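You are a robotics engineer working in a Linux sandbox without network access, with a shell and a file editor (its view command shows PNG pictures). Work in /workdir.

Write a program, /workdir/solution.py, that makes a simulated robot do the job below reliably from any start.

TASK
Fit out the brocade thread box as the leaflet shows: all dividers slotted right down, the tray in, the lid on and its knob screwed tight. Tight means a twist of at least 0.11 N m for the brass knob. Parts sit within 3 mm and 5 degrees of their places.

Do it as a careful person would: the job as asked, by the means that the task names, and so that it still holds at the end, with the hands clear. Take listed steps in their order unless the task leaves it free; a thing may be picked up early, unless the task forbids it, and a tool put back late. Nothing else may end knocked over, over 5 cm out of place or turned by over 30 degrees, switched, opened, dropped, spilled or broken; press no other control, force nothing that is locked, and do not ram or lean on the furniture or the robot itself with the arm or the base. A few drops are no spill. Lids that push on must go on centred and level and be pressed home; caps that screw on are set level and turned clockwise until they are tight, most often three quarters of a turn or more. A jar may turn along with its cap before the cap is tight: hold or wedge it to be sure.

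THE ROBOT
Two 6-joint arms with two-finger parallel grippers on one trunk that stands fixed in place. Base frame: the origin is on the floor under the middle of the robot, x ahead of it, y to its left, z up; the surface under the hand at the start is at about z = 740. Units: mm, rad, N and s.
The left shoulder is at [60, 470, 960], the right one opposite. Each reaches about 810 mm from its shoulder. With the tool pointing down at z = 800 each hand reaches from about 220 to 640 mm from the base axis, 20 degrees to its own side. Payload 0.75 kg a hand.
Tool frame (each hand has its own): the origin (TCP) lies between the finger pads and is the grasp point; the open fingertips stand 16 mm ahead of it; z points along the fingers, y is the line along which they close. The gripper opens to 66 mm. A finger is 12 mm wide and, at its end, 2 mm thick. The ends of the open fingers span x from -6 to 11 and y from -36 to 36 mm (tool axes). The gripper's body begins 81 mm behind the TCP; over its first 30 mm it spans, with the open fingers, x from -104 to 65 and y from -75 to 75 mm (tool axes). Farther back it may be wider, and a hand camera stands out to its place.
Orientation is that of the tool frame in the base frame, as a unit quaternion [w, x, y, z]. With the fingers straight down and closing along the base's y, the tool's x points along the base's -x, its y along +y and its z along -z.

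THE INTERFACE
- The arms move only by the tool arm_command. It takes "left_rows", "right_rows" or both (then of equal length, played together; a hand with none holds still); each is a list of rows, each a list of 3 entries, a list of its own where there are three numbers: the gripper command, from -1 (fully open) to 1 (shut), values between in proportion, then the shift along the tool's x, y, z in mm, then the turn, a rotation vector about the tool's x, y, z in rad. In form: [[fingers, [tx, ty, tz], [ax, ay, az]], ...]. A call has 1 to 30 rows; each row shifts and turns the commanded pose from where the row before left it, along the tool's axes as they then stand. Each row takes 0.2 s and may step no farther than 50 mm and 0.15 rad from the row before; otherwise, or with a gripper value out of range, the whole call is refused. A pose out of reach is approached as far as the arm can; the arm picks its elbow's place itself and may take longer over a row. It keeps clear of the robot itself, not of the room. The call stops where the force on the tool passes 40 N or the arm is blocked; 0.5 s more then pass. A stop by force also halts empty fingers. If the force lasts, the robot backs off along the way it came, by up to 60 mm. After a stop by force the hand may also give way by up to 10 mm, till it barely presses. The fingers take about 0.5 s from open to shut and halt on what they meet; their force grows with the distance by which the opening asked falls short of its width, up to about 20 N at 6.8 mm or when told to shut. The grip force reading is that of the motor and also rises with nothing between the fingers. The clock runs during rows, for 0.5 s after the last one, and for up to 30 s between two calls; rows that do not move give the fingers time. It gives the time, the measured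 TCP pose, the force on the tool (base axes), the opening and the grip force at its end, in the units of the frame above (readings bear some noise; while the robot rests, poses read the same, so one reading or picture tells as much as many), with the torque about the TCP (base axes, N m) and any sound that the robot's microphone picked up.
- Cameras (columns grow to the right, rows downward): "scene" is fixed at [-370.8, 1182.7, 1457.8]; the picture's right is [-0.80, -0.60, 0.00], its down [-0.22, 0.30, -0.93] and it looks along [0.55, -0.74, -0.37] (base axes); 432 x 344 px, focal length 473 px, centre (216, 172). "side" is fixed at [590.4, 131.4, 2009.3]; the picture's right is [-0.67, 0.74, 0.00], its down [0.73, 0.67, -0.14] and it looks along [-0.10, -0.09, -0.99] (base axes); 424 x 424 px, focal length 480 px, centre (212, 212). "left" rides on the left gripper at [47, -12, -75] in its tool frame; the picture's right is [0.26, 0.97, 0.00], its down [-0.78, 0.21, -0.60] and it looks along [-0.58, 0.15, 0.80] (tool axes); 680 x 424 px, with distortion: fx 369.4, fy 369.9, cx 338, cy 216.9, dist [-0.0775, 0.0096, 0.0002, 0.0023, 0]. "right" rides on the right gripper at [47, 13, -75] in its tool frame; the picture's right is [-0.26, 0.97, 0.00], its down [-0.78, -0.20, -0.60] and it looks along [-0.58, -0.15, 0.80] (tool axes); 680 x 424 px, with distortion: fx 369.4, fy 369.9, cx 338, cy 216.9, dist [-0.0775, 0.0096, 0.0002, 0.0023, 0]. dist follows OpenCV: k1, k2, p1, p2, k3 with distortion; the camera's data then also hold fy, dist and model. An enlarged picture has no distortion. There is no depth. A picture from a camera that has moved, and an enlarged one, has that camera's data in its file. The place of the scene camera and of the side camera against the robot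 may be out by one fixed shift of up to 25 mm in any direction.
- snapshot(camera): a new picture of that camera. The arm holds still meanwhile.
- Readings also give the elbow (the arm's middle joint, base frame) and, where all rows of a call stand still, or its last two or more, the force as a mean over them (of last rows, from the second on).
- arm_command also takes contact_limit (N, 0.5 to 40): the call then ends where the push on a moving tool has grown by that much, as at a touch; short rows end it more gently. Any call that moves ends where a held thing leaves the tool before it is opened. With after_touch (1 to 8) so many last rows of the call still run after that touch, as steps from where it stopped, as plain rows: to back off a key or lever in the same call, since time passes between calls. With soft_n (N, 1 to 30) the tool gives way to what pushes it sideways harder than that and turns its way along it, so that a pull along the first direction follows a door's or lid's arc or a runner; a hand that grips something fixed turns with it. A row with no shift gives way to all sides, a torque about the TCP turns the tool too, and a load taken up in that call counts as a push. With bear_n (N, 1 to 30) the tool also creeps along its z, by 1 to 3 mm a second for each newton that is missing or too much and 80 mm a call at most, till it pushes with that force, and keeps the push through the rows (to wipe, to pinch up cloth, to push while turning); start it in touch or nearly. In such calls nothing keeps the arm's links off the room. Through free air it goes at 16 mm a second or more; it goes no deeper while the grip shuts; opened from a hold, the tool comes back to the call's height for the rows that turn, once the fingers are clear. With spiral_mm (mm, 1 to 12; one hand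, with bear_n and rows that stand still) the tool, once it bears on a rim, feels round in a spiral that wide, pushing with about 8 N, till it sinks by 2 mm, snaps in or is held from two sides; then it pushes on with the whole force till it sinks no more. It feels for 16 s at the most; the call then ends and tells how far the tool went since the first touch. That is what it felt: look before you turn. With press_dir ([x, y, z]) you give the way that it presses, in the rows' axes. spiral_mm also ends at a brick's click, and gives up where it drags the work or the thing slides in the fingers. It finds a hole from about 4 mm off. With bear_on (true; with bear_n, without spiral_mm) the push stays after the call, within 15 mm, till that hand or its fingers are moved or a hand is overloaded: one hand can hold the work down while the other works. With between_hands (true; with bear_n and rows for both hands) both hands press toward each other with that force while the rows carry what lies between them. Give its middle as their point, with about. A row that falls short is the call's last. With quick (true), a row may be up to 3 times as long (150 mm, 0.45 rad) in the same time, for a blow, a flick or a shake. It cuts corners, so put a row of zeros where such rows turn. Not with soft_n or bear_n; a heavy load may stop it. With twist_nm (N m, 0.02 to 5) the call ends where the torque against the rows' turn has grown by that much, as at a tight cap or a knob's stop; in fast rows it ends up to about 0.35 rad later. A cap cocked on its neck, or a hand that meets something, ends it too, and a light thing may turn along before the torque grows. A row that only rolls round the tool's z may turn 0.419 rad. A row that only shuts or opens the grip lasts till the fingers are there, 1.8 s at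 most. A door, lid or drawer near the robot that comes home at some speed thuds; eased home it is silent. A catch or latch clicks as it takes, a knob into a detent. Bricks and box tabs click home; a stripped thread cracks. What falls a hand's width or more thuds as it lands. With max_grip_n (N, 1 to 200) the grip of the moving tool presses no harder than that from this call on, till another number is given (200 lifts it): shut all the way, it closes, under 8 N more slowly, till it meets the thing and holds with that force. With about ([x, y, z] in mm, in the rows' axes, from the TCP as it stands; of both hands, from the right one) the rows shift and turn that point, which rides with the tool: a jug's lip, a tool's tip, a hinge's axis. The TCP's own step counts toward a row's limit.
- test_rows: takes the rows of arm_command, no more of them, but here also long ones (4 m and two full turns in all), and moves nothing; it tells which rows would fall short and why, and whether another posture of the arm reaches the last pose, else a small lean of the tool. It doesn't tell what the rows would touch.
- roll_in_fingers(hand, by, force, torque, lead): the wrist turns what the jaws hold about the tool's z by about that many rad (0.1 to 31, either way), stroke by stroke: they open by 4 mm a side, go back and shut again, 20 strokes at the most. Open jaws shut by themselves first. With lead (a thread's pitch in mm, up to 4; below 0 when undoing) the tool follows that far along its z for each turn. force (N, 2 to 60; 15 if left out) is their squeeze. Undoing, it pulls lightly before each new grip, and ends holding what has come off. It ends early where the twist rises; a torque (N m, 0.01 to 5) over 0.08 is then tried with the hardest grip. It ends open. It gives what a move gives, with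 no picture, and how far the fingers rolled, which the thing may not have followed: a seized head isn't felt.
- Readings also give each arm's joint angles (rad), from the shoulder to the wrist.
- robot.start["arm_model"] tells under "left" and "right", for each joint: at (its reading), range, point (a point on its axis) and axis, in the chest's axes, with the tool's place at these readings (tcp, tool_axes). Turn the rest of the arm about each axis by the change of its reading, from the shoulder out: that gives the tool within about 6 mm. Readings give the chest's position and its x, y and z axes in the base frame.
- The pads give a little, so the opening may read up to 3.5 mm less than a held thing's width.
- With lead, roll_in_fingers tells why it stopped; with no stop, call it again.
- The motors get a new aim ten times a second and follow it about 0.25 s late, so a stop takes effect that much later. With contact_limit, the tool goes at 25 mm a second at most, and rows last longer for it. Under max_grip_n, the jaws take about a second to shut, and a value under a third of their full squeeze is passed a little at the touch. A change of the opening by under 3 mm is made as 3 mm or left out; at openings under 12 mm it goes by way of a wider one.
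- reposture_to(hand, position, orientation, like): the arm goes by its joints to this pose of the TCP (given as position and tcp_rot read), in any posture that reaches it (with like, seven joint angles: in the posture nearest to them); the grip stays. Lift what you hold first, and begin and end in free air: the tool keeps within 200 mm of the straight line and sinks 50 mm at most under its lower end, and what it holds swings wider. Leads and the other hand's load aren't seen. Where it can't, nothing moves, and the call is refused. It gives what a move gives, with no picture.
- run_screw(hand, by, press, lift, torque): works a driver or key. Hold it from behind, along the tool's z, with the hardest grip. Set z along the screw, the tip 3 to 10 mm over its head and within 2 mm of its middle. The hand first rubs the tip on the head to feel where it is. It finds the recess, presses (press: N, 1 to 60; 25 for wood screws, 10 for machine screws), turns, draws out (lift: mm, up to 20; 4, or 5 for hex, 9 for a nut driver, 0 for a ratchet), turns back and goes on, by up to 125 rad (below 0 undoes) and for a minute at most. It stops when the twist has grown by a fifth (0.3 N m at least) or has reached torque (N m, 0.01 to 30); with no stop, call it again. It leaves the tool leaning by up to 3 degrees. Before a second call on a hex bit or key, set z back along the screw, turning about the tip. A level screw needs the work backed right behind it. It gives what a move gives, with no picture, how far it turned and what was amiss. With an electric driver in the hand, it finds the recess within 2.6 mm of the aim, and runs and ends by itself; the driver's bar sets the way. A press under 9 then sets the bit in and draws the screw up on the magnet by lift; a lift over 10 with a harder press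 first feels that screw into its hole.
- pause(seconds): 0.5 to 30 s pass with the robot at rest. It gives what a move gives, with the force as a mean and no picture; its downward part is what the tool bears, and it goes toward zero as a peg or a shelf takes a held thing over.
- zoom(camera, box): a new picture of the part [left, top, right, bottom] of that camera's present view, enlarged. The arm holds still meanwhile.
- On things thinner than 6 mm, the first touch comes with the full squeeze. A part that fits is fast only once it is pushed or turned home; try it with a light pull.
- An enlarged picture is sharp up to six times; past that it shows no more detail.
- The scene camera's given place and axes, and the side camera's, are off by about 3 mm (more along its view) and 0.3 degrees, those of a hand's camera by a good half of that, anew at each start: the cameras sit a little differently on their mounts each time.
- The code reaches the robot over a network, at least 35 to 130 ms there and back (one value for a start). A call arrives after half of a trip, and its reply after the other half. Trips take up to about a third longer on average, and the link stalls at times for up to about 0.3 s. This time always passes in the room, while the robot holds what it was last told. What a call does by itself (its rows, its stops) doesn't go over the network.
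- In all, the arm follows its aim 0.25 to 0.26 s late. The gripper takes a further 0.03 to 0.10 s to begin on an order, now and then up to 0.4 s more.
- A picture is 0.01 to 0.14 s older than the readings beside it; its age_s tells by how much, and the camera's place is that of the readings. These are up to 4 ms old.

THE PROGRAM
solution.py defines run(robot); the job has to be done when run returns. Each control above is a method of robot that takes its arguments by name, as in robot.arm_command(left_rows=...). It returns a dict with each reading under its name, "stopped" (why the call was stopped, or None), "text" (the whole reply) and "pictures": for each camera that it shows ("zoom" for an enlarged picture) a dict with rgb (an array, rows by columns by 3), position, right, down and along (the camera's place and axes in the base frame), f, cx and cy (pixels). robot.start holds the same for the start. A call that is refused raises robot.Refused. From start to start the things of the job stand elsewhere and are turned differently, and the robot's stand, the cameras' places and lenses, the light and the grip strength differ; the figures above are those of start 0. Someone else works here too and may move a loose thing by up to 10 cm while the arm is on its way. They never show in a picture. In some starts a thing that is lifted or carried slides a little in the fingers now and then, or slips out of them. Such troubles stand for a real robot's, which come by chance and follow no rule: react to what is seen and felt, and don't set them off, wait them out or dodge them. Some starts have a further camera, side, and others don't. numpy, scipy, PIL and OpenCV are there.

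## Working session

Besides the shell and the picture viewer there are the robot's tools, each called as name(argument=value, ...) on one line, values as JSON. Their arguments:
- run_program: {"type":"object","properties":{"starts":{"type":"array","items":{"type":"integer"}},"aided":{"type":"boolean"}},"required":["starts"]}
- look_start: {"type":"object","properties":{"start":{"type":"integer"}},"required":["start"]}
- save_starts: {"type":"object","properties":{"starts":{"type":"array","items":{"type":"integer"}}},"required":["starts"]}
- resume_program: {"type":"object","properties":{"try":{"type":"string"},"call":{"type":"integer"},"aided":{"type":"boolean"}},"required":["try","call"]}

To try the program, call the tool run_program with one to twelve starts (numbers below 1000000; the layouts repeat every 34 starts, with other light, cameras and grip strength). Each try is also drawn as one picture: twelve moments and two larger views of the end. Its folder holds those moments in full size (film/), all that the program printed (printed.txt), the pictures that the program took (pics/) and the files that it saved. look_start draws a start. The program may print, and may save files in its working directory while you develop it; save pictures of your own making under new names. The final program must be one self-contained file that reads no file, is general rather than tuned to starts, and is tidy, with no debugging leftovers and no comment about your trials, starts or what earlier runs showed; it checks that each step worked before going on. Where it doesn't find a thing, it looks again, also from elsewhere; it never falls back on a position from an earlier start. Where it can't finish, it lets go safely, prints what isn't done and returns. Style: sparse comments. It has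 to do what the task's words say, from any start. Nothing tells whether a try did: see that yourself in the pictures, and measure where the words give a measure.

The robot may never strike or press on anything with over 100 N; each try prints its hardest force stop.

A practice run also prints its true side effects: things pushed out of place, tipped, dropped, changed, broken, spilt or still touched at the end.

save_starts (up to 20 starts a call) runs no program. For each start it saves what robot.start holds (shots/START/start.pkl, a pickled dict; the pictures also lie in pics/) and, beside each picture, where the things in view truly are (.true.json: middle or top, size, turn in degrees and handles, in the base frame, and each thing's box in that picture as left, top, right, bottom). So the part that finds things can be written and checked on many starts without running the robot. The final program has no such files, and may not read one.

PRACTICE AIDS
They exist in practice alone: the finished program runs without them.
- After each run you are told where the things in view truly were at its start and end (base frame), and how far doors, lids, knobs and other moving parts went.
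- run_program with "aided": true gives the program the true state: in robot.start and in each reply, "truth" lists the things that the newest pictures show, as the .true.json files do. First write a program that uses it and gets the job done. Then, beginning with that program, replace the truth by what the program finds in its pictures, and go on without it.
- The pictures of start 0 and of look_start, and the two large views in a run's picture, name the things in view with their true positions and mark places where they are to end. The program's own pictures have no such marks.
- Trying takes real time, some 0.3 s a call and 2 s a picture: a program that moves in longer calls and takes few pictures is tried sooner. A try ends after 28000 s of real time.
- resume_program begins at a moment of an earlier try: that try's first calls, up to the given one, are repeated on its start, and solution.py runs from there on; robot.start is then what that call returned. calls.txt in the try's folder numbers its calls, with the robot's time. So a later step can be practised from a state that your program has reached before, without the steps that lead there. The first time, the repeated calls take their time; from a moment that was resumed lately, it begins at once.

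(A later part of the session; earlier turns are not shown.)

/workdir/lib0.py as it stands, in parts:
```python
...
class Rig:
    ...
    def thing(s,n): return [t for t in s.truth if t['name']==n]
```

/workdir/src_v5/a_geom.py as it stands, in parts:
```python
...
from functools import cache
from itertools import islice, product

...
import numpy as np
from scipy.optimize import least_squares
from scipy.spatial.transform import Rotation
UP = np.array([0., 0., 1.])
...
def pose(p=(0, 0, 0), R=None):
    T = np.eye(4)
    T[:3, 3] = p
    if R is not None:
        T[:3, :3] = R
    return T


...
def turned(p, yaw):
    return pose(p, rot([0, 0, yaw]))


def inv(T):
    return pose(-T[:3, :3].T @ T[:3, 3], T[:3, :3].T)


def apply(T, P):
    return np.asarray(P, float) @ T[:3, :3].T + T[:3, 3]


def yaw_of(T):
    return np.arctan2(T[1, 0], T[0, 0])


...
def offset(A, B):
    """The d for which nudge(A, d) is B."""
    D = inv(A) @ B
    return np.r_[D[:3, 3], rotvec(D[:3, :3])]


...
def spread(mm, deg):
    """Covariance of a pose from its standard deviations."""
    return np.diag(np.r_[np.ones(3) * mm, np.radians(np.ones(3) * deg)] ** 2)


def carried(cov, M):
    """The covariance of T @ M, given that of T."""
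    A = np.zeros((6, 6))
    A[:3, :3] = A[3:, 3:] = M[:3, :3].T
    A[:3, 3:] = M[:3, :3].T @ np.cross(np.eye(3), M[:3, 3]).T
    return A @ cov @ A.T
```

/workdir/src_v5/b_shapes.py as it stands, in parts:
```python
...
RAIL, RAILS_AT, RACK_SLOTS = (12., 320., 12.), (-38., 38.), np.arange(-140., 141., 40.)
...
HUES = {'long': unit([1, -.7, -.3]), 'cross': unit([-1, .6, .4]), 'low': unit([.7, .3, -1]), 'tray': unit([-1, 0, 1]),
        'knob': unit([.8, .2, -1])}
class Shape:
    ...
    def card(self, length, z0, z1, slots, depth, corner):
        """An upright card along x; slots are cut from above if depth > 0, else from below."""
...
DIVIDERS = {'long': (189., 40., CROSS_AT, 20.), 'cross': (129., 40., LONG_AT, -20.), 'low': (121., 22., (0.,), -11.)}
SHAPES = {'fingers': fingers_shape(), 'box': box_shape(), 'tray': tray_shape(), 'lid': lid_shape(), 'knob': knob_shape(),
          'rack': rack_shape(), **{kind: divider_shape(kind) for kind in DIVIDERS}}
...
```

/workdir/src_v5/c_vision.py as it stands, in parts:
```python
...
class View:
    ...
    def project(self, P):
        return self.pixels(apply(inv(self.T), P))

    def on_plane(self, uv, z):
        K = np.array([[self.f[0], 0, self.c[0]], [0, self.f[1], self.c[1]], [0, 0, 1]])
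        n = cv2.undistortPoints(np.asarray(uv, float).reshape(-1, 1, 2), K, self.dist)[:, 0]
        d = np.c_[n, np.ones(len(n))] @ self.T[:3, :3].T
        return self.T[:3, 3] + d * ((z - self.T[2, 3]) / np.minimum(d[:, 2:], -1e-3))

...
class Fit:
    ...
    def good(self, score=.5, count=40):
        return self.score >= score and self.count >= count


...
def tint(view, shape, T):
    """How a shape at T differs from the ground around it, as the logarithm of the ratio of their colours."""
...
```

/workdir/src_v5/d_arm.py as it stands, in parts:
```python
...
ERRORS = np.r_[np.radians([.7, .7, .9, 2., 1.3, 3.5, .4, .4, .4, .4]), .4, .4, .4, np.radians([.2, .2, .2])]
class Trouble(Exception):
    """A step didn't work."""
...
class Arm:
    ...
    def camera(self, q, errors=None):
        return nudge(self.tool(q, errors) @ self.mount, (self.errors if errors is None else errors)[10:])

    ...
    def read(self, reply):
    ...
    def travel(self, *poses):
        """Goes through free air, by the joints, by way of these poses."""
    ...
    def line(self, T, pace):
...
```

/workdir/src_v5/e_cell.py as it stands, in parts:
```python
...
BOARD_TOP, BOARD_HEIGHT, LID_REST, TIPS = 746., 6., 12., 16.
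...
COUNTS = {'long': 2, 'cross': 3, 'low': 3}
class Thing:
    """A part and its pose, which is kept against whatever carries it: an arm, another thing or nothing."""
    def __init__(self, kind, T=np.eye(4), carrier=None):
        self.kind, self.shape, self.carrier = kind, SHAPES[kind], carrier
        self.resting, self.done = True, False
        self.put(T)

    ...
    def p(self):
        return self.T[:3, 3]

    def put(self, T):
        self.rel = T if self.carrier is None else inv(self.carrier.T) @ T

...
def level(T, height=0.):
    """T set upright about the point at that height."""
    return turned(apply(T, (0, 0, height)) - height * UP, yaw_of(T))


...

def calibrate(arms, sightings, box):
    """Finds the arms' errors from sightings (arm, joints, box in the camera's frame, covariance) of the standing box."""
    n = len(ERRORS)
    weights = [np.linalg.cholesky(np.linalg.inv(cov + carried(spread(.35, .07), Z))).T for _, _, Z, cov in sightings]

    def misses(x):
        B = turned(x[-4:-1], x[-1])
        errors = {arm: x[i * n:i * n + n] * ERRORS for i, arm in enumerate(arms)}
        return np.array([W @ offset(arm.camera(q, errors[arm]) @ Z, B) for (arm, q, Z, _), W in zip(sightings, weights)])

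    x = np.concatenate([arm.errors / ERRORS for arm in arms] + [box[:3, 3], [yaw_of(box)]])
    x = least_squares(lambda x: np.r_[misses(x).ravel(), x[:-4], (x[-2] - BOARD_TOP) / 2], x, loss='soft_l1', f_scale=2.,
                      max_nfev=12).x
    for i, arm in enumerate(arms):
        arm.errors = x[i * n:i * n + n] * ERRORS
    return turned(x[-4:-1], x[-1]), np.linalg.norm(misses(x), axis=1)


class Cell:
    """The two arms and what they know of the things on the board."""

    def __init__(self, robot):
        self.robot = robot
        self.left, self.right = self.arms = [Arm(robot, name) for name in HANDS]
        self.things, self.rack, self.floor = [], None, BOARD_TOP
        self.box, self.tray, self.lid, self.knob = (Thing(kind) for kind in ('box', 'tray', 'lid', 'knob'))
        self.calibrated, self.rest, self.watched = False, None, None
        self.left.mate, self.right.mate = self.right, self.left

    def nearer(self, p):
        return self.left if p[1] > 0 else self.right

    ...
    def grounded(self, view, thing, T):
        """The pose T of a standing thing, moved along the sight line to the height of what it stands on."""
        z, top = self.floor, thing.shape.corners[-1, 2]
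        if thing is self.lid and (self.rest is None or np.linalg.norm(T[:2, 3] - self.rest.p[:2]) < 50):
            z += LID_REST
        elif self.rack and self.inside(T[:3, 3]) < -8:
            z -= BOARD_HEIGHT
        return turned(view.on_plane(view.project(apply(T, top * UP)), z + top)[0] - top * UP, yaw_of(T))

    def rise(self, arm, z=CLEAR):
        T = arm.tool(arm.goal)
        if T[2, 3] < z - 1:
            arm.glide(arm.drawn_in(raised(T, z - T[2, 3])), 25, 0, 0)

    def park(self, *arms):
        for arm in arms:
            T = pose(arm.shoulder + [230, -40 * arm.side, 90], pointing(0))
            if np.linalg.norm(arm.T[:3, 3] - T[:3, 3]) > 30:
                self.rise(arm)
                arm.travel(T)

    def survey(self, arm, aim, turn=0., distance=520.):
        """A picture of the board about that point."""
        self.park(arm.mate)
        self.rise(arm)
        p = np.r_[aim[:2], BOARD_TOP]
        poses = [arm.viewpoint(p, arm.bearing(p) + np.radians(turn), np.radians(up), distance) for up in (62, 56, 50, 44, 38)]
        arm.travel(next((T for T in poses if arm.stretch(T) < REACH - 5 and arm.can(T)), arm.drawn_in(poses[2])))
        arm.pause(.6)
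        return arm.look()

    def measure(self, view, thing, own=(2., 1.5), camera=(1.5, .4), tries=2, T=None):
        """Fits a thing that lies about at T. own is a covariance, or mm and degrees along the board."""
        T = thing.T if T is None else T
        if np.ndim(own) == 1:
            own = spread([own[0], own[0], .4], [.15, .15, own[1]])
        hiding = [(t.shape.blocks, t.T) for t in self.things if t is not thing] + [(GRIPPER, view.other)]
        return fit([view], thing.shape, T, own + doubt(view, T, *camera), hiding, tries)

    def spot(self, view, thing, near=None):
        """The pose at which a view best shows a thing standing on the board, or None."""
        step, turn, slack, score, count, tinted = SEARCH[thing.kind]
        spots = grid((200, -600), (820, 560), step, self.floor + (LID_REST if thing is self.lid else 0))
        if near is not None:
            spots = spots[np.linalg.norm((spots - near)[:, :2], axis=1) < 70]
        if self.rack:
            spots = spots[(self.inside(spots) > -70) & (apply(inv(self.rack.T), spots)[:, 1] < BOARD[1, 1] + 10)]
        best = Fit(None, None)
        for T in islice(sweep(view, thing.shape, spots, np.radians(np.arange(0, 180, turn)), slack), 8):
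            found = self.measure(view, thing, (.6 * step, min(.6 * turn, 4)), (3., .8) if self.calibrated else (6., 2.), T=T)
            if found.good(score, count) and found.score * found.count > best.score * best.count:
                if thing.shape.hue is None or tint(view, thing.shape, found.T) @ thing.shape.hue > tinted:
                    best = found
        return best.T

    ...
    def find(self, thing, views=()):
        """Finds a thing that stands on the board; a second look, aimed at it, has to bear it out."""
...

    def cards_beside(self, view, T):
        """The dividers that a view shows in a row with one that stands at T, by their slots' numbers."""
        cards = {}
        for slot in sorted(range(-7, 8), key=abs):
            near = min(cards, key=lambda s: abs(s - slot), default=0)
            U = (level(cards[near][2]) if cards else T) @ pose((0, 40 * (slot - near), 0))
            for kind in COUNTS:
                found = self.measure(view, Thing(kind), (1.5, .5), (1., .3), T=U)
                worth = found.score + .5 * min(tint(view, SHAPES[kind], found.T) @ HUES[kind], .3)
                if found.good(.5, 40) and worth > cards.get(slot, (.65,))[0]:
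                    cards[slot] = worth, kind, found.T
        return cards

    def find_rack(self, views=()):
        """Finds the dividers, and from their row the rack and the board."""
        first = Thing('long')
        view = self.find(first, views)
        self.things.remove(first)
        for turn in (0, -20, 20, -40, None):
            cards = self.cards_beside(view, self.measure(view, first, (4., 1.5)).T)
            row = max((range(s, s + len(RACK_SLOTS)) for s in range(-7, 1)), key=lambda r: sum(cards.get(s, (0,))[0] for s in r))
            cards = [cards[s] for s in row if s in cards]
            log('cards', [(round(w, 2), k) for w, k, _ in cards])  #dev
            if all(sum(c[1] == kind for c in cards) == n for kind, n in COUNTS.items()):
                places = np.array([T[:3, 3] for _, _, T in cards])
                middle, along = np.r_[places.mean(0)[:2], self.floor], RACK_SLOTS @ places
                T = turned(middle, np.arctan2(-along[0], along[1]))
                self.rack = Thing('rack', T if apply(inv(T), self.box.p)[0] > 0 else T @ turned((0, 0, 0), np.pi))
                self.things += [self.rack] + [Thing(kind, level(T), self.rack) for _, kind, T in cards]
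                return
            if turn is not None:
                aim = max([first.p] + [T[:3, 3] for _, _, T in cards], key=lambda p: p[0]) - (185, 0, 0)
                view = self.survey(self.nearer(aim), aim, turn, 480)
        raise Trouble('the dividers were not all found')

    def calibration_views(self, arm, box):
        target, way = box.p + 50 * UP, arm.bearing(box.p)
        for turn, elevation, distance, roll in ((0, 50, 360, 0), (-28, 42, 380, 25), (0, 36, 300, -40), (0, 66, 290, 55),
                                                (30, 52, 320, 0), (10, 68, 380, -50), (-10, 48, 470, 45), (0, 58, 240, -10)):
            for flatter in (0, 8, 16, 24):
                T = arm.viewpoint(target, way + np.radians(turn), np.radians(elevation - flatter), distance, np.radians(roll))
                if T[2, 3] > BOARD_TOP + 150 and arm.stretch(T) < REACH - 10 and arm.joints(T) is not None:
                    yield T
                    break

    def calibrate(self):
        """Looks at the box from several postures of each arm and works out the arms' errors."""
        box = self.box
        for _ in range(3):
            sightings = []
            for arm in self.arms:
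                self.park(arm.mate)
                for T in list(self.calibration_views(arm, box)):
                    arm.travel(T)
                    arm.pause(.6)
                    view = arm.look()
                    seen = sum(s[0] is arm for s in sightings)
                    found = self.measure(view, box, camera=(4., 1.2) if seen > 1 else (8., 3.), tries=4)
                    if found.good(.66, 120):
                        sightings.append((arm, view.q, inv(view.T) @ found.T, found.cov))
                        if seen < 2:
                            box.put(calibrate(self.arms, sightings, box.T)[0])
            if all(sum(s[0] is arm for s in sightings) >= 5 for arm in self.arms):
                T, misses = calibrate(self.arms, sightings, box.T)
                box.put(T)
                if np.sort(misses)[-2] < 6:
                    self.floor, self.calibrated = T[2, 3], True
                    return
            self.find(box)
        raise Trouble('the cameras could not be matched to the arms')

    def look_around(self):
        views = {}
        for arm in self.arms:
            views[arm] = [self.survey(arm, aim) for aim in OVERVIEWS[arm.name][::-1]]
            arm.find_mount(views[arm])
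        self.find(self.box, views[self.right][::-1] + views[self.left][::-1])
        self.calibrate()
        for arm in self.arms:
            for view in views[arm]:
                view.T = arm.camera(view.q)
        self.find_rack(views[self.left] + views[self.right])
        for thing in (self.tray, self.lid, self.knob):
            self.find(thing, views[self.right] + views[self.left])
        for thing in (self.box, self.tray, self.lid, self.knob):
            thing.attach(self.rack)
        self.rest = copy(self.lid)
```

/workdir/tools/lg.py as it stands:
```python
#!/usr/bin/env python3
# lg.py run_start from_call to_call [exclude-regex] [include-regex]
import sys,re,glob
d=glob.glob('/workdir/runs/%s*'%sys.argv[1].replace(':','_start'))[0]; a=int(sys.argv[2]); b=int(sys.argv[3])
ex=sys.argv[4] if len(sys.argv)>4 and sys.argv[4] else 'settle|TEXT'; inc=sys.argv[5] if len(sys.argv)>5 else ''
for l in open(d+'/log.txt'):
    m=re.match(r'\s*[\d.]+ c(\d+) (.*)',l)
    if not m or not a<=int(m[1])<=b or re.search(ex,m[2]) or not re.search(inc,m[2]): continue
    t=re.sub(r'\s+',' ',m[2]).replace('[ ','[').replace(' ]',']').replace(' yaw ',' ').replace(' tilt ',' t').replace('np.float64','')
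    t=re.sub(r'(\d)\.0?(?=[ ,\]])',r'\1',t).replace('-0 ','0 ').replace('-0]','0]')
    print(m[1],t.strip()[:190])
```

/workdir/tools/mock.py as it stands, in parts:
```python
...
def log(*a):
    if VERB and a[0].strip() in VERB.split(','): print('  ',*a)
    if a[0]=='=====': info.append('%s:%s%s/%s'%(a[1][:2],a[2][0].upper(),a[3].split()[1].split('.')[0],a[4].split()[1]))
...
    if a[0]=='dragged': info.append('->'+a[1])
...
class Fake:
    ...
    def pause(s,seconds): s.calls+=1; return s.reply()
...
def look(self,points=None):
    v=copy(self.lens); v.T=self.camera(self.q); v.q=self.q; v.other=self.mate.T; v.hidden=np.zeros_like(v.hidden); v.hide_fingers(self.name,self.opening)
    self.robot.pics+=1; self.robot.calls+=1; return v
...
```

```bash
cd /workdir; for r in 033:104 033:109; do python3 tools/lg.py $r 0 9999 'TEXT' '^(feel|SEATED|in |square|=====)' | cut -c1-110; done
```

```text
107 ===== knob left cost 2.7 lean 0
145 ===== long left cost 8.8 lean 9
170 square seen [-0.5 -0.7 48] [-0.3 0.6 -0.3] [-2 2.5 0.3] 2.3
173 in [-0.8 -0.4 37.9] [0 0.2 0.1] [2.1 -2.5 -0.1] 2.3
175 feel 0 [-0.3 -0.6 3] [-0.1 0.1 0]
178 SEATED? long True [1.13 1.28 2.69]
178 ===== long left cost 7.8 lean 9
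200 square seen [0.7 -0.5 46.5] [-0.4 0.1 0.1] [0.9 -1.2 0] 2.3
202 in [0 -0.5 38.2] [0.1 -0.1 0.3] [-0.1 -1.4 -1] 2.3
204 feel 0 [-0.1 -1.3 3.7] [-0.2 -0.1 0.1]
207 SEATED? long True [0.77 0.83 2.95]
207 ===== cross left cost 6.6 lean 9
229 square seen [-0.5 0.7 45.9] [0 0.2 0.1] [-0.3 -0.8 0.8] 2.0
231 in [-0.9 -0.4 19] [-0.1 0.2 0.2] [0.8 -0.1 -0.8] 2.0
234 feel 0 [-0.6 0.2 0.3] [0.1 0.2 0.1]
237 SEATED? cross True [0.18 1.58 0.4]
237 ===== cross left cost 6.6 lean 9
259 square seen [-0.7 1.3 46.2] [0.2 0.3 -0.1] [0.8 -3.8 0] 2.0
262 in [-0.2 -0.3 18.2] [0.2 0 0.4] [0.6 0.4 0.4] 2.0
265 feel 0 [0.1 -0.6 -1.2] [0 0.1 0]
268 SEATED? cross True [0.28 1.18 0.63]
268 ===== cross left cost 9.6 lean 9
289 square seen [-0.4 1.1 44.9] [0.2 0 -0.1] [2.5 -3.5 -0.6] 2.0
292 in [-0.5 0.6 19.6] [-0.1 0.2 0.2] [-2.7 2.9 -0.6] 2.0
295 feel 0 [-1.2 -0.1 -1.1] [0.1 -0.1 -0.2]
298 SEATED? cross True [0.36 0.49 0.49]
298 ===== tray right cost 11.9 lean 21
337 SEATED? tray True [0.72 0.72 0.94]
337 ===== low left cost 6.5 lean 9
359 in [0.6 0.5 13.2] [0.2 -0.1 0] [-0.6 2.6 -0.7] 2.0
362 feel 0 [0.2 0 -1.8] [0.1 0 -0.1]
365 SEATED? low True [0.39 0.95 0.74]
365 ===== low left cost 8 lean 9
385 in [-0.7 0.2 15.1] [-0.1 0.1 0] [-0.9 2.4 -0.7] 2.0
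388 feel 0 [-0.3 0.8 -0.8] [0.3 0.2 0.2]
391 SEATED? low True [0.19 0.26 0.27]
391 ===== low left cost 10 lean 12
410 in [-0.6 0.1 12.7] [0.1 0.1 -0.2] [0.1 -2.9 0.1] 2.0
415 feel 0 [-0.6 0.3 -0.1] [0.1 0.1 -0.1]
418 SEATED? low True [0.37 0.57 0.97]
418 ===== lid right cost 44 lean 36
454 ===== knob left cost 0.9 lean 0
167 ===== long left cost 11.6 lean 15
192 square seen [-0.7 -0.5 50] [-0.3 0.7 0.5] [0.7 0.6 -0.1] 2.2
197 in [-0.5 -0.4 39.5] [-0.1 0.1 0.1] [1.6 -1.9 0.2] 2.2
199 feel 0 [-0.5 -0.9 7] [-0.1 0 -0.1]
202 SEATED? long True [0.7 1.1 2.87]
202 ===== long left cost 7.4 lean 9
224 square seen [0.8 0 47] [-0.1 -1 0.2] [-0.7 1.3 -0.8] 2.2
228 in [-0.5 -0.3 40.2] [0.1 0.1 0] [-2.4 2.5 -1.1] 2.2
230 feel 0 [-0.6 -1.8 6.4] [-0.3 0.1 0]
233 SEATED? long True [2.19 3.08 16.32]
238 SEATED? long True [0.71 0.51 0.98]
238 ===== cross left cost 5.9 lean 9
263 square seen [0.4 -0.1 44.2] [0.1 -0.2 -0.1] [-0.8 1.5 -0.5] 2.1
267 in [-0.1 -0.5 19.3] [-0.3 0 -0.4] [-1 1.9 -1.2] 2.1
271 feel 0 [-1.6 -0.1 1.1] [0 0.3 0.2]
274 SEATED? cross True [0.55 0.99 0.35]
274 ===== cross left cost 5.8 lean 9
298 square seen [0.4 1.4 43.6] [0.1 -0.1 0] [-1.6 2.6 -0.3] 2.1
302 in [-0.3 0.1 19.9] [0 -0.1 -0.1] [-1.5 2.7 0] 2.1
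306 feel 0 [-1.5 1.1 1.5] [0.3 0.3 0]
309 SEATED? cross True [0.44 1.78 0.17]
309 ===== cross left cost 10 lean 12
331 square seen [0.2 -1.5 43.7] [-0.1 -0.1 -0.4] [1.6 -3.1 -0.2] 2.1
333 in [-0.3 -0.2 21] [0 0.1 0.2] [-2.2 3.5 -0.3] 2.1
337 feel 0 [0.3 -0.7 -1.3] [-0.2 0.1 -0.2]
340 SEATED? cross True [1.02 1.96 1.87]
340 ===== tray right cost 9.6 lean 6
374 SEATED? tray True [1.51 0.87 0.49]
374 ===== low left cost 5.9 lean 9
395 in [-0.4 -0.2 11.8] [0 0 -0.1] [0.3 -0.7 -0.4] 2.1
398 feel 0 [0.3 -0.9 0.4] [0 0.1 0]
401 SEATED? low True [0.12 0.63 0.17]
401 ===== low left cost 6.6 lean 6
420 in [-0.3 0.4 15.2] [0 0.1 -0.1] [-2.2 3.2 -0.4] 2.2
425 feel 0 [-0.3 0.5 1.8] [0 0.2 0]
428 SEATED? low True [0.22 0.3 0.06]
428 ===== low left cost 11.6 lean 12
450 in [0.1 -0.1 14.1] [0.1 0.2 -0.1] [0.3 -1 0.5] 1.8
456 feel 0 [0.1 0 -1.4] [-0.1 -0.2 0.2]
459 SEATED? low True [0.17 0.74 0.36]
459 ===== lid right cost 3.7 lean 9
493 ===== knob right cost 1.4 lean 0
```

```bash
cd /workdir && for r in 033:103 033:131; do echo "== $r"; python3 tools/lg.py $r 120 200 'TEXT|settle' | cut -c1-150 | head -24; done;  python3 tools/lg.py 033:102 0 200 'TEXT|settle' 'cards'
```

```text
== 033:103
120 at grasp [0.6 -0.6 -0.4] [-0.2 0.1 -0.1]
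121 shut 25.1 [-2 2.8 -0.7]
122 lift 25.1 [2.4 1.1 4.4] [0.1 0.1 -0.1] [3.6 -6.7 -1.5]
124 fit v033 knob 0.48/17/34 [387.6 -128.3 759] 6.3 t0.2 step [0.9 -2.3 -0.3] [0 0 0] true [385, -121] 761 139 0
140 pinched box 4.8 [0.9 0.3 -1.1] [0.1 0.2 0] [-3.2 4.6 -0.9]
141 dragged [395 47.5 744.5] 72.8 t0.4 aim [391.2 44.4 744.5] 72 t0 4.8 [0.4 0.7 0.3]
147 fit v034 box 0.82/286/309 [395.5 47.6 744.4] 72.9 t0.1 step [0.2 -0.5 -0.1] [0 0.1 0.1] true [394, 52] 746 -107 0
147 box place 84.29803193763179 None
147 CHECKPOINT 147 long
147 ===== long left cost 15.1 lean 15
152 fit v035 long 0.55/132/207 [620.2 288 742.5] 96 t0.1 step [0.3 4.4 -0.4] [0 -0.1 -0.1] true [618, 294] 746 -83 6
155 fit v036 long 0.31/50/110 [619.7 290.7 743.6] 96.3 t0.2 step [1.9 -1 -0.9] [-0.2 -0.1 0.3] true [618, 294] 746 -83 6
155 LOST the long is not where it was
162 fit v037 long 0.53/134/196 [620.8 287.8 741.5] 96.4 t0.3 step [-1.1 -1.7 -3] [0.2 -0.3 0.4] true [618, 294] 746 -83 6
162 Traceback (most recent call last):
== 033:131
120 dragged [336.8 -26.6 745.2] 70.1 t0.1 aim [330.1 -31.1 745.3] 68.7 t0 4.6 [1.8 -0.2 -0.4]
127 fit v031 box 0.90/350/356 [337.1 -26.1 745.3] 70.3 t0.2 step [0.6 -0.1 -0.1] [0.1 -0.1 0.2] true [339, -25] 746 -109 0
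127 box place 80.81267897895924 None
127 CHECKPOINT 127 long
127 ===== long left cost 16.5 lean 18
132 fit v032 long 0.54/132/209 [587 182.2 744] 92.8 t0.1 step [-0.2 3.9 -0.7] [0 -0.1 0.1] true [588, 187] 746 -87 6
135 fit v033 long 0.36/56/105 [586.6 184.7 744.2] 93.1 t0.2 step [1.9 -0.5 -1.1] [-0.2 -0.1 0.2] true [588, 187] 746 -87 6
135 LOST the long is not where it was
142 fit v034 long 0.57/148/209 [587.7 182.7 742.2] 93.1 t0.3 step [-0.1 -1.5 -3.1] [0.1 -0.3 0.2] true [588, 187] 746 -87 6
142 Traceback (most recent call last):
77 cards [((0.78), 'long'), ((0.72), 'cross'), (0.93, 'low'), ((0.73), 'long')]
80 cards [(1, 'long'), ((0.83), 'cross'), (0.82, 'low'), ((0.86), 'long'), ((0.75), 'cross'), (0.91, 'low'), (0.97, 'low')]
83 cards [(0.95, 'long'), ((0.75), 'cross'), (0.87, 'low'), ((0.76), 'long'), ((0.69), 'cross'), (0.91, 'low'), (0.88, 'low')]
86 cards [(0.95, 'long'), ((0.86), 'cross'), (0.9, 'low'), (0.91, 'long'), ((0.77), 'cross'), (0.89, 'low'), (0.96, 'low')]
89 cards [((0.81), 'long'), ((0.74), 'cross'), (0.87, 'low'), ((0.67), 'long'), (0.88, 'low'), ((0.67), 'cross'), (0.83, 'low')]
```

```bash
cd /workdir && python3 - <<'E'
import re
def sub(f, a, b, n=1):
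    s = open(f).read()
    assert s.count(a) >= 1, (f, a)
    if n == 1: assert s.count(a) == 1, (f, a, s.count(a))
    open(f, 'w').write(s.replace(a, b))
e, f, g = 'src/e_cell.py', 'src/f_hands.py', 'src/g_job.py'
sub('src/a_geom.py', 'from itertools import islice, product', 'from itertools import islice, product')
sub('src/a_geom.py', 'import least_squares', 'import least_squares, linear_sum_assignment')
# calibration with several box places
s = open(e).read()
a, b = s.index('def calibrate(arms'), s.index('class Cell')
s = s[:a] + '''def calibrate(arms, sightings, places):
    """Finds the arms' errors and the places where the box has stood, and how far each sighting is off.

    A sighting is an arm, its joints, the number of the place, the box in the camera's frame and the covariance of that."""
    n = len(ERRORS)
    weights = [np.linalg.cholesky(np.linalg.inv(cov + carried(spread(.35, .07), Z))).T for *_, Z, cov in sightings]

    def unpack(x):
        errors = {arm: x[i * n:i * n + n] * ERRORS for i, arm in enumerate(arms)}
        return errors, [turned((u, v, BOARD_TOP + 2 * x[2 * n]), yaw) for u, v, yaw in x[2 * n + 1:].reshape(-1, 3)]

    def misses(x):
        errors, boxes = unpack(x)
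        return np.array([W @ offset(arm.camera(q, errors[arm]) @ Z, boxes[k]) for (arm, q, k, Z, _), W in zip(sightings, weights)])

    x = np.concatenate([arm.errors / ERRORS for arm in arms] + [[0]] + [np.r_[T[:2, 3], yaw_of(T)] for T in places])
    x = least_squares(lambda x: np.r_[misses(x).ravel(), x[:2 * n + 1]], x, loss='soft_l1', f_scale=2., max_nfev=12).x
    errors, places[:] = unpack(x)
    for arm in arms:
        arm.errors = errors[arm]
    return np.linalg.norm(misses(x), axis=1)


''' + s[b:]
a, b = s.index('    def calibrate(self):'), s.index('    def look_around')
s = s[:a] + '''    def calibrate(self):
        """Looks at the box from several postures of each arm and works out the arms' errors."""
        box, least = self.box, 3 if self.places else 5
        for _ in range(3):
            sightings, places = list(self.sightings), self.places + [box.T]
            for arm in self.arms:
                self.park(arm.mate)
                self.rise(arm)
                for T in islice(self.calibration_views(arm, Thing('box', box.T)), 6 if self.places else 8):
                    arm.travel(T)
                    arm.pause(.6)
                    view = arm.look()
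                    seen = sum(s[0] is arm for s in sightings)
                    found = self.measure(view, box, camera=(4., 1.2) if seen > 1 else (8., 3.), tries=4)
                    if found.good(.66, 120):
                        sightings.append((arm, view.q, len(self.places), inv(view.T) @ found.T, found.cov))
                        if seen < 2:
                            calibrate(self.arms, sightings, places)
                            box.put(places[-1])
            if sightings:
                sightings = [s for s, miss in zip(sightings, calibrate(self.arms, sightings, places)) if miss < 6]
            if all(sum(s[0] is arm and s[2] == len(self.places) for s in sightings) >= least for arm in self.arms):
                calibrate(self.arms, sightings, places)
                if self.places:
                    self.rack.put(places[0] @ inv(self.places[0]) @ self.rack.T)
                box.put(places[-1])
                self.floor, self.sightings, self.places = box.p[2], sightings, places
                return
            self.find(box)
        raise Trouble('the cameras could not be matched to the arms')

''' + s[b:]
a, b = s.index('    def cards_beside'), s.index('    def calibration_views')
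s = s[:a] + '''    def cards_beside(self, view, T):
        """The dividers, as worth, kind and pose, that best fill a row of slots in which one of them stands at T."""
        fits, sure = {}, {0: level(T)}
        for slot in sorted(range(-7, 8), key=abs):
            near = min(sure, key=lambda s: abs(s - slot))
            for kind in COUNTS:
                found = self.measure(view, Thing(kind), (1.5, .5), (1., .3), T=sure[near] @ pose((0, 40 * (slot - near), 0)))
                worth = found.score * min(found.count / 40, 1) + .5 * min(tint(view, SHAPES[kind], found.T) @ HUES[kind], .3)
                fits[slot, kind] = worth, kind, level(found.T)
            worth, _, U = max((fits[slot, kind] for kind in COUNTS), key=lambda f: f[0])
            if worth > .65:
                sure[slot] = U
        kinds, rows = [kind for kind, n in COUNTS.items() for _ in range(n)], []
        for first in range(-7, 1):
            table = [[fits[first + i, kind] for kind in kinds] for i in range(len(kinds))]
            order = linear_sum_assignment([[-f[0] for f in line] for line in table])[1]
            rows.append([line[k] for line, k in zip(table, order)])
        return max(rows, key=lambda row: sum(f[0] for f in row))

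    def find_rack(self, views=()):
        """Finds the dividers, and from their row the rack and the board."""
        first = Thing('long')
        view = self.find(first, views)
        self.things.remove(first)
        for turn, least in ((0, .62), (-20, .55), (20, .5), (-40, .45), (0, .42), (None, .4)):
            cards = self.cards_beside(view, self.measure(view, first, (4., 1.5)).T)
            log('cards', [(round(float(w), 2), k) for w, k, _ in cards])  #dev
            worths = np.array([card[0] for card in cards])
            if worths.min() > least and np.median(worths) > .65:
                places, weights = np.array([T[:3, 3] for _, _, T in cards]), worths ** 2
                along, middle = np.polyfit(RACK_SLOTS, places, 1, w=weights)
                T = turned(np.r_[middle[:2], self.floor], np.arctan2(-along[0], along[1]))
                self.rack = Thing('rack', T if apply(inv(T), self.box.p)[0] > 0 else T @ turned((0, 0, 0), np.pi))
                self.things += [self.rack] + [Thing(kind, T @ pose((0, y, 0)), self.rack) for (_, kind, _), y in zip(cards, RACK_SLOTS)]
                return
            if turn is not None:
                aim = max([first.p] + [T[:3, 3] for w, _, T in cards if w > .65], key=lambda p: p[0]) - (185, 0, 0)
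                view = self.survey(self.nearer(aim), aim, turn, 480, 52)
        raise Trouble('the dividers were not all found')

''' + s[b:]
open(e, 'w').write(s)
sub(e, "self.calibrated, self.rest, self.watched = False, None, None", "self.sightings, self.places, self.rest, self.watched = [], [], None, None")
sub(e, "if self.calibrated else", "if self.places else")
sub(e, "def survey(self, arm, aim, turn=0., distance=520.):", "def survey(self, arm, aim, turn=0., distance=520., steep=62.):")
sub(e, "np.radians(up), distance) for up in (62, 56, 50, 44, 38)]", "np.radians(steep - i), distance) for i in range(0, 25, 6)]")
sub(e, """        return turned(view.on_plane(view.project(apply(T, top * UP)), z + top)[0] - top * UP, yaw_of(T))""",
"""        point = apply(T, top * UP)
        T = pose(view.on_plane(view.project(point), z + top)[0] - point) @ T
        return level(T, RAIL[2] / 2 if thing.kind in DIVIDERS else top)""")
sub(e, """        self.kind, self.shape, self.carrier = kind, SHAPES[kind], carrier
        self.resting, self.done = True, False""", """        self.kind, self.hold, self.shape, self.carrier = kind, kind, SHAPES[kind], carrier
        self.resting, self.done, self.origin = True, False, T""")
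E
grep -n "HOLDS\[\|grasps_of(\|efforts(" src/*.py; tail -3 runs/033_start131/log.txt; sed -n 1,60p tools/mock.py
```

```text
src/f_hands.py:24:def grasps_of(kind, upright=False):
src/f_hands.py:26:    top, depth, _, most, _ = HOLDS[kind]
src/f_hands.py:82:        top, depth, width, _, _ = HOLDS[part.kind]
src/f_hands.py:111:        top, depth, width, _, _ = HOLDS[part.kind]
src/f_hands.py:131:        arm.grip(HOLDS[part.kind][2] + 11)
src/f_hands.py:190:        depth = HOLDS[card.kind][0] - apply(hold, [(-3, 0, TIPS), (9, 0, TIPS)])[:, 2].min()
src/g_job.py:31:    def efforts(self, kind, starts, ends, upright=False):
src/g_job.py:33:        grasps, costs = grasps_of(kind, upright)
src/g_job.py:35:                         + arm.strain(ends[..., None, :, :] @ grasps, HOLDS[kind][4]) for arm in self.arms], -3)
src/g_job.py:39:        _, depth, width, _, _ = HOLDS[part.kind]
src/g_job.py:43:                         for T in part.T @ grasps_of(part.kind, upright)[0]])
src/g_job.py:47:        costs = self.efforts(part.kind, part.T, ends, upright) + self.barred(part, upright)
src/g_job.py:48:        grasps = grasps_of(part.kind, upright)[0]
src/g_job.py:71:            grasps, costs = grasps_of(part.kind)
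src/g_job.py:123:            costs = self.efforts(part.kind, part.T, ends, upright).min((1, 2, 3))
src/g_job.py:125:                grasps = grasps_of('knob', True)[0]
src/g_job.py:175:            handy = np.isfinite(self.efforts('knob', knob.T, to @ self.seats_in_box(knob), True)).any()
src/g_job.py:191:        fitters = [arm for arm in self.arms if np.isfinite(arm.strain(seats[:, None] @ grasps_of(part.kind, upright)[0], 30)).any()]
src/g_job.py:192:        options, barred, (grasps, leans) = [], self.barred(part), grasps_of(part.kind)
src/g_job.py:197:            later = self.efforts(part.kind, places, seats, upright).min((1, 2, 3))
src/g_job.py:205:            costs = (self.efforts(part.kind, part.T, places) + barred).min((0, 2)) + later
src/g_job.py:233:                arm.grip(HOLDS[part.kind][2] + 14)
    raise Trouble(f'the {part.kind} is out of reach')
<run_path>.Trouble: the long is out of reach

# kinematic dry run: perfect world, checks reach, joint limits and clashes
exec(open('/workdir/tools/dev.py').read())
sys.path.append('/workdir/tools'); from lay import layout
import inspect, traceback
VERB=os.environ.get('V'); notes={}; info=[]
def log(*a):
    if VERB and a[0].strip() in VERB.split(','): print('  ',*a)
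    if a[0]=='=====': info.append('%s:%s%s/%s'%(a[1][:2],a[2][0].upper(),a[3].split()[1].split('.')[0],a[4].split()[1]))
    if a[0]=='draw': info.append('DRAW%s'%np.round(a[4][:2]).astype(int))
    if a[0]=='aside': info.append('ASIDE '+a[2])
    if a[0]=='dragged': info.append('->'+a[1])
def show(T): return '%d,%d,%d'%(T[0,3],T[1,3],np.degrees(yaw_of(T)))
def showd(d): return ''
def checkpoint(*a): pass
def where():
    return '<'.join([f.function for f in inspect.stack(0)[2:12] if f.function not in ('clash','measure','arm_command','rows','follow','glide','settle','bring','<lambda>','retry','finish','arrange','<module>','one','fit_part')][:3])
def note(what,v=0):
    k=what+' @'+where(); notes[k]=max(notes.get(k,0),round(float(v)))
class Fake:
    Refused=RuntimeError
    def __init__(s,start):
        s.start=start; s.kin={n:Arm(s,n) for n in HANDS}; s.open={n:66. for n in HANDS}; s.tw=0; s.calls=0; s.pics=0; s.nrows=0; s.job=None
    def reply(s):
        r={'stopped':None}
        for n,k in s.kin.items():
            T=k.chain(k.q)[0]; x,y,z,w=Rotation.from_matrix(T[:3,:3]).as_quat(); q=np.zeros(7); q[JOINTS]=k.q
            r.update({n+'_tcp_rot':[w,x,y,z],n+'_position':T[:3,3],n+'_joint angles':q,n+'_opening':s.open[n],n+'_force':[0,0,0],n+'_ft_torque':[0,0,s.tw]})
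        return r
    def pause(s,seconds): s.calls+=1; return s.reply()
    def arm_command(s,**k):
        s.calls+=1; n='left' if 'left_rows' in k else 'right'; a=s.kin[n]; rows=k[n+'_rows']; assert 1<=len(rows)<=30
        s.nrows+=len(rows); T=a.chain(a.q)[0]; arm=s.job.arms[HANDS.index(n)]
        fn=[f.function for f in inspect.stack(0)[1:5]]
        if rows[0][0]<1: s.open[n]=arm.width
        elif 'grip' in fn:
            caller=inspect.stack(0)[fn.index('grip')+2]; L=caller.frame.f_locals
            s.open[n]={'slot_in':0,'screw_on':25,'tighten':25}.get(caller.function,L.get('width'))
        if 'tighten' in fn: s.tw=s.tw+.03 if rows[0][0]==1 else 0
        for i,(g,t,r) in enumerate(rows):
            assert np.linalg.norm(t)<=50 and np.linalg.norm(r)<=(.419 if not(r[0] or r[1]) else .15),(t,r)
            T=nudge(T,np.r_[t,r]); q=a.solve(T,a.q)
            if q is None: note('unreachable'); continue
            over=np.maximum(a.limits[:,0]-q,q-a.limits[:,1])
            if over.max()>0: note('limit%d'%over.argmax(),over.max()*1000)
            a.q=q
            if i%2==0 and np.linalg.norm(t)>3: s.clash(n,arm,T)
        if 'bear_n' in k and 'rub' in fn:
            part=[t for t in s.job.things if t.carrier is arm][0]; z=(T@part.rel)[2,3]
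            to={'set_down':746,'put_lid':818.5,'screw_on':834}[fn[fn.index('rub')+1]]
            a.q=a.solve(raised(T,to-z),a.q)
        r=s.reply()
        if 'twist_nm' in k: r['stopped']='snug'
        return r
    def clash(s,n,arm,T):
        held=[t for t in s.job.things if t.carrier is arm]
        for t in s.job.things+([s.job.rest] if s.job.rest else []):
            if t.carrier in s.job.arms or np.linalg.norm(t.p-T[:3,3])>330 or (t is s.job.rest and not s.job.lid.done): continue
            P=apply(t.T,t.shape.points)
            blocks=GRIPPER[1:]+[[[0,-s.open[n]/2,0],[0,s.open[n]/2,0]]]; blocks[-1]=GRIPPER[-1]
            Q=apply(inv(T),P)[:,None]; d=np.minimum(Q-blocks[:,0],blocks[:,1]-Q).min(2)
```

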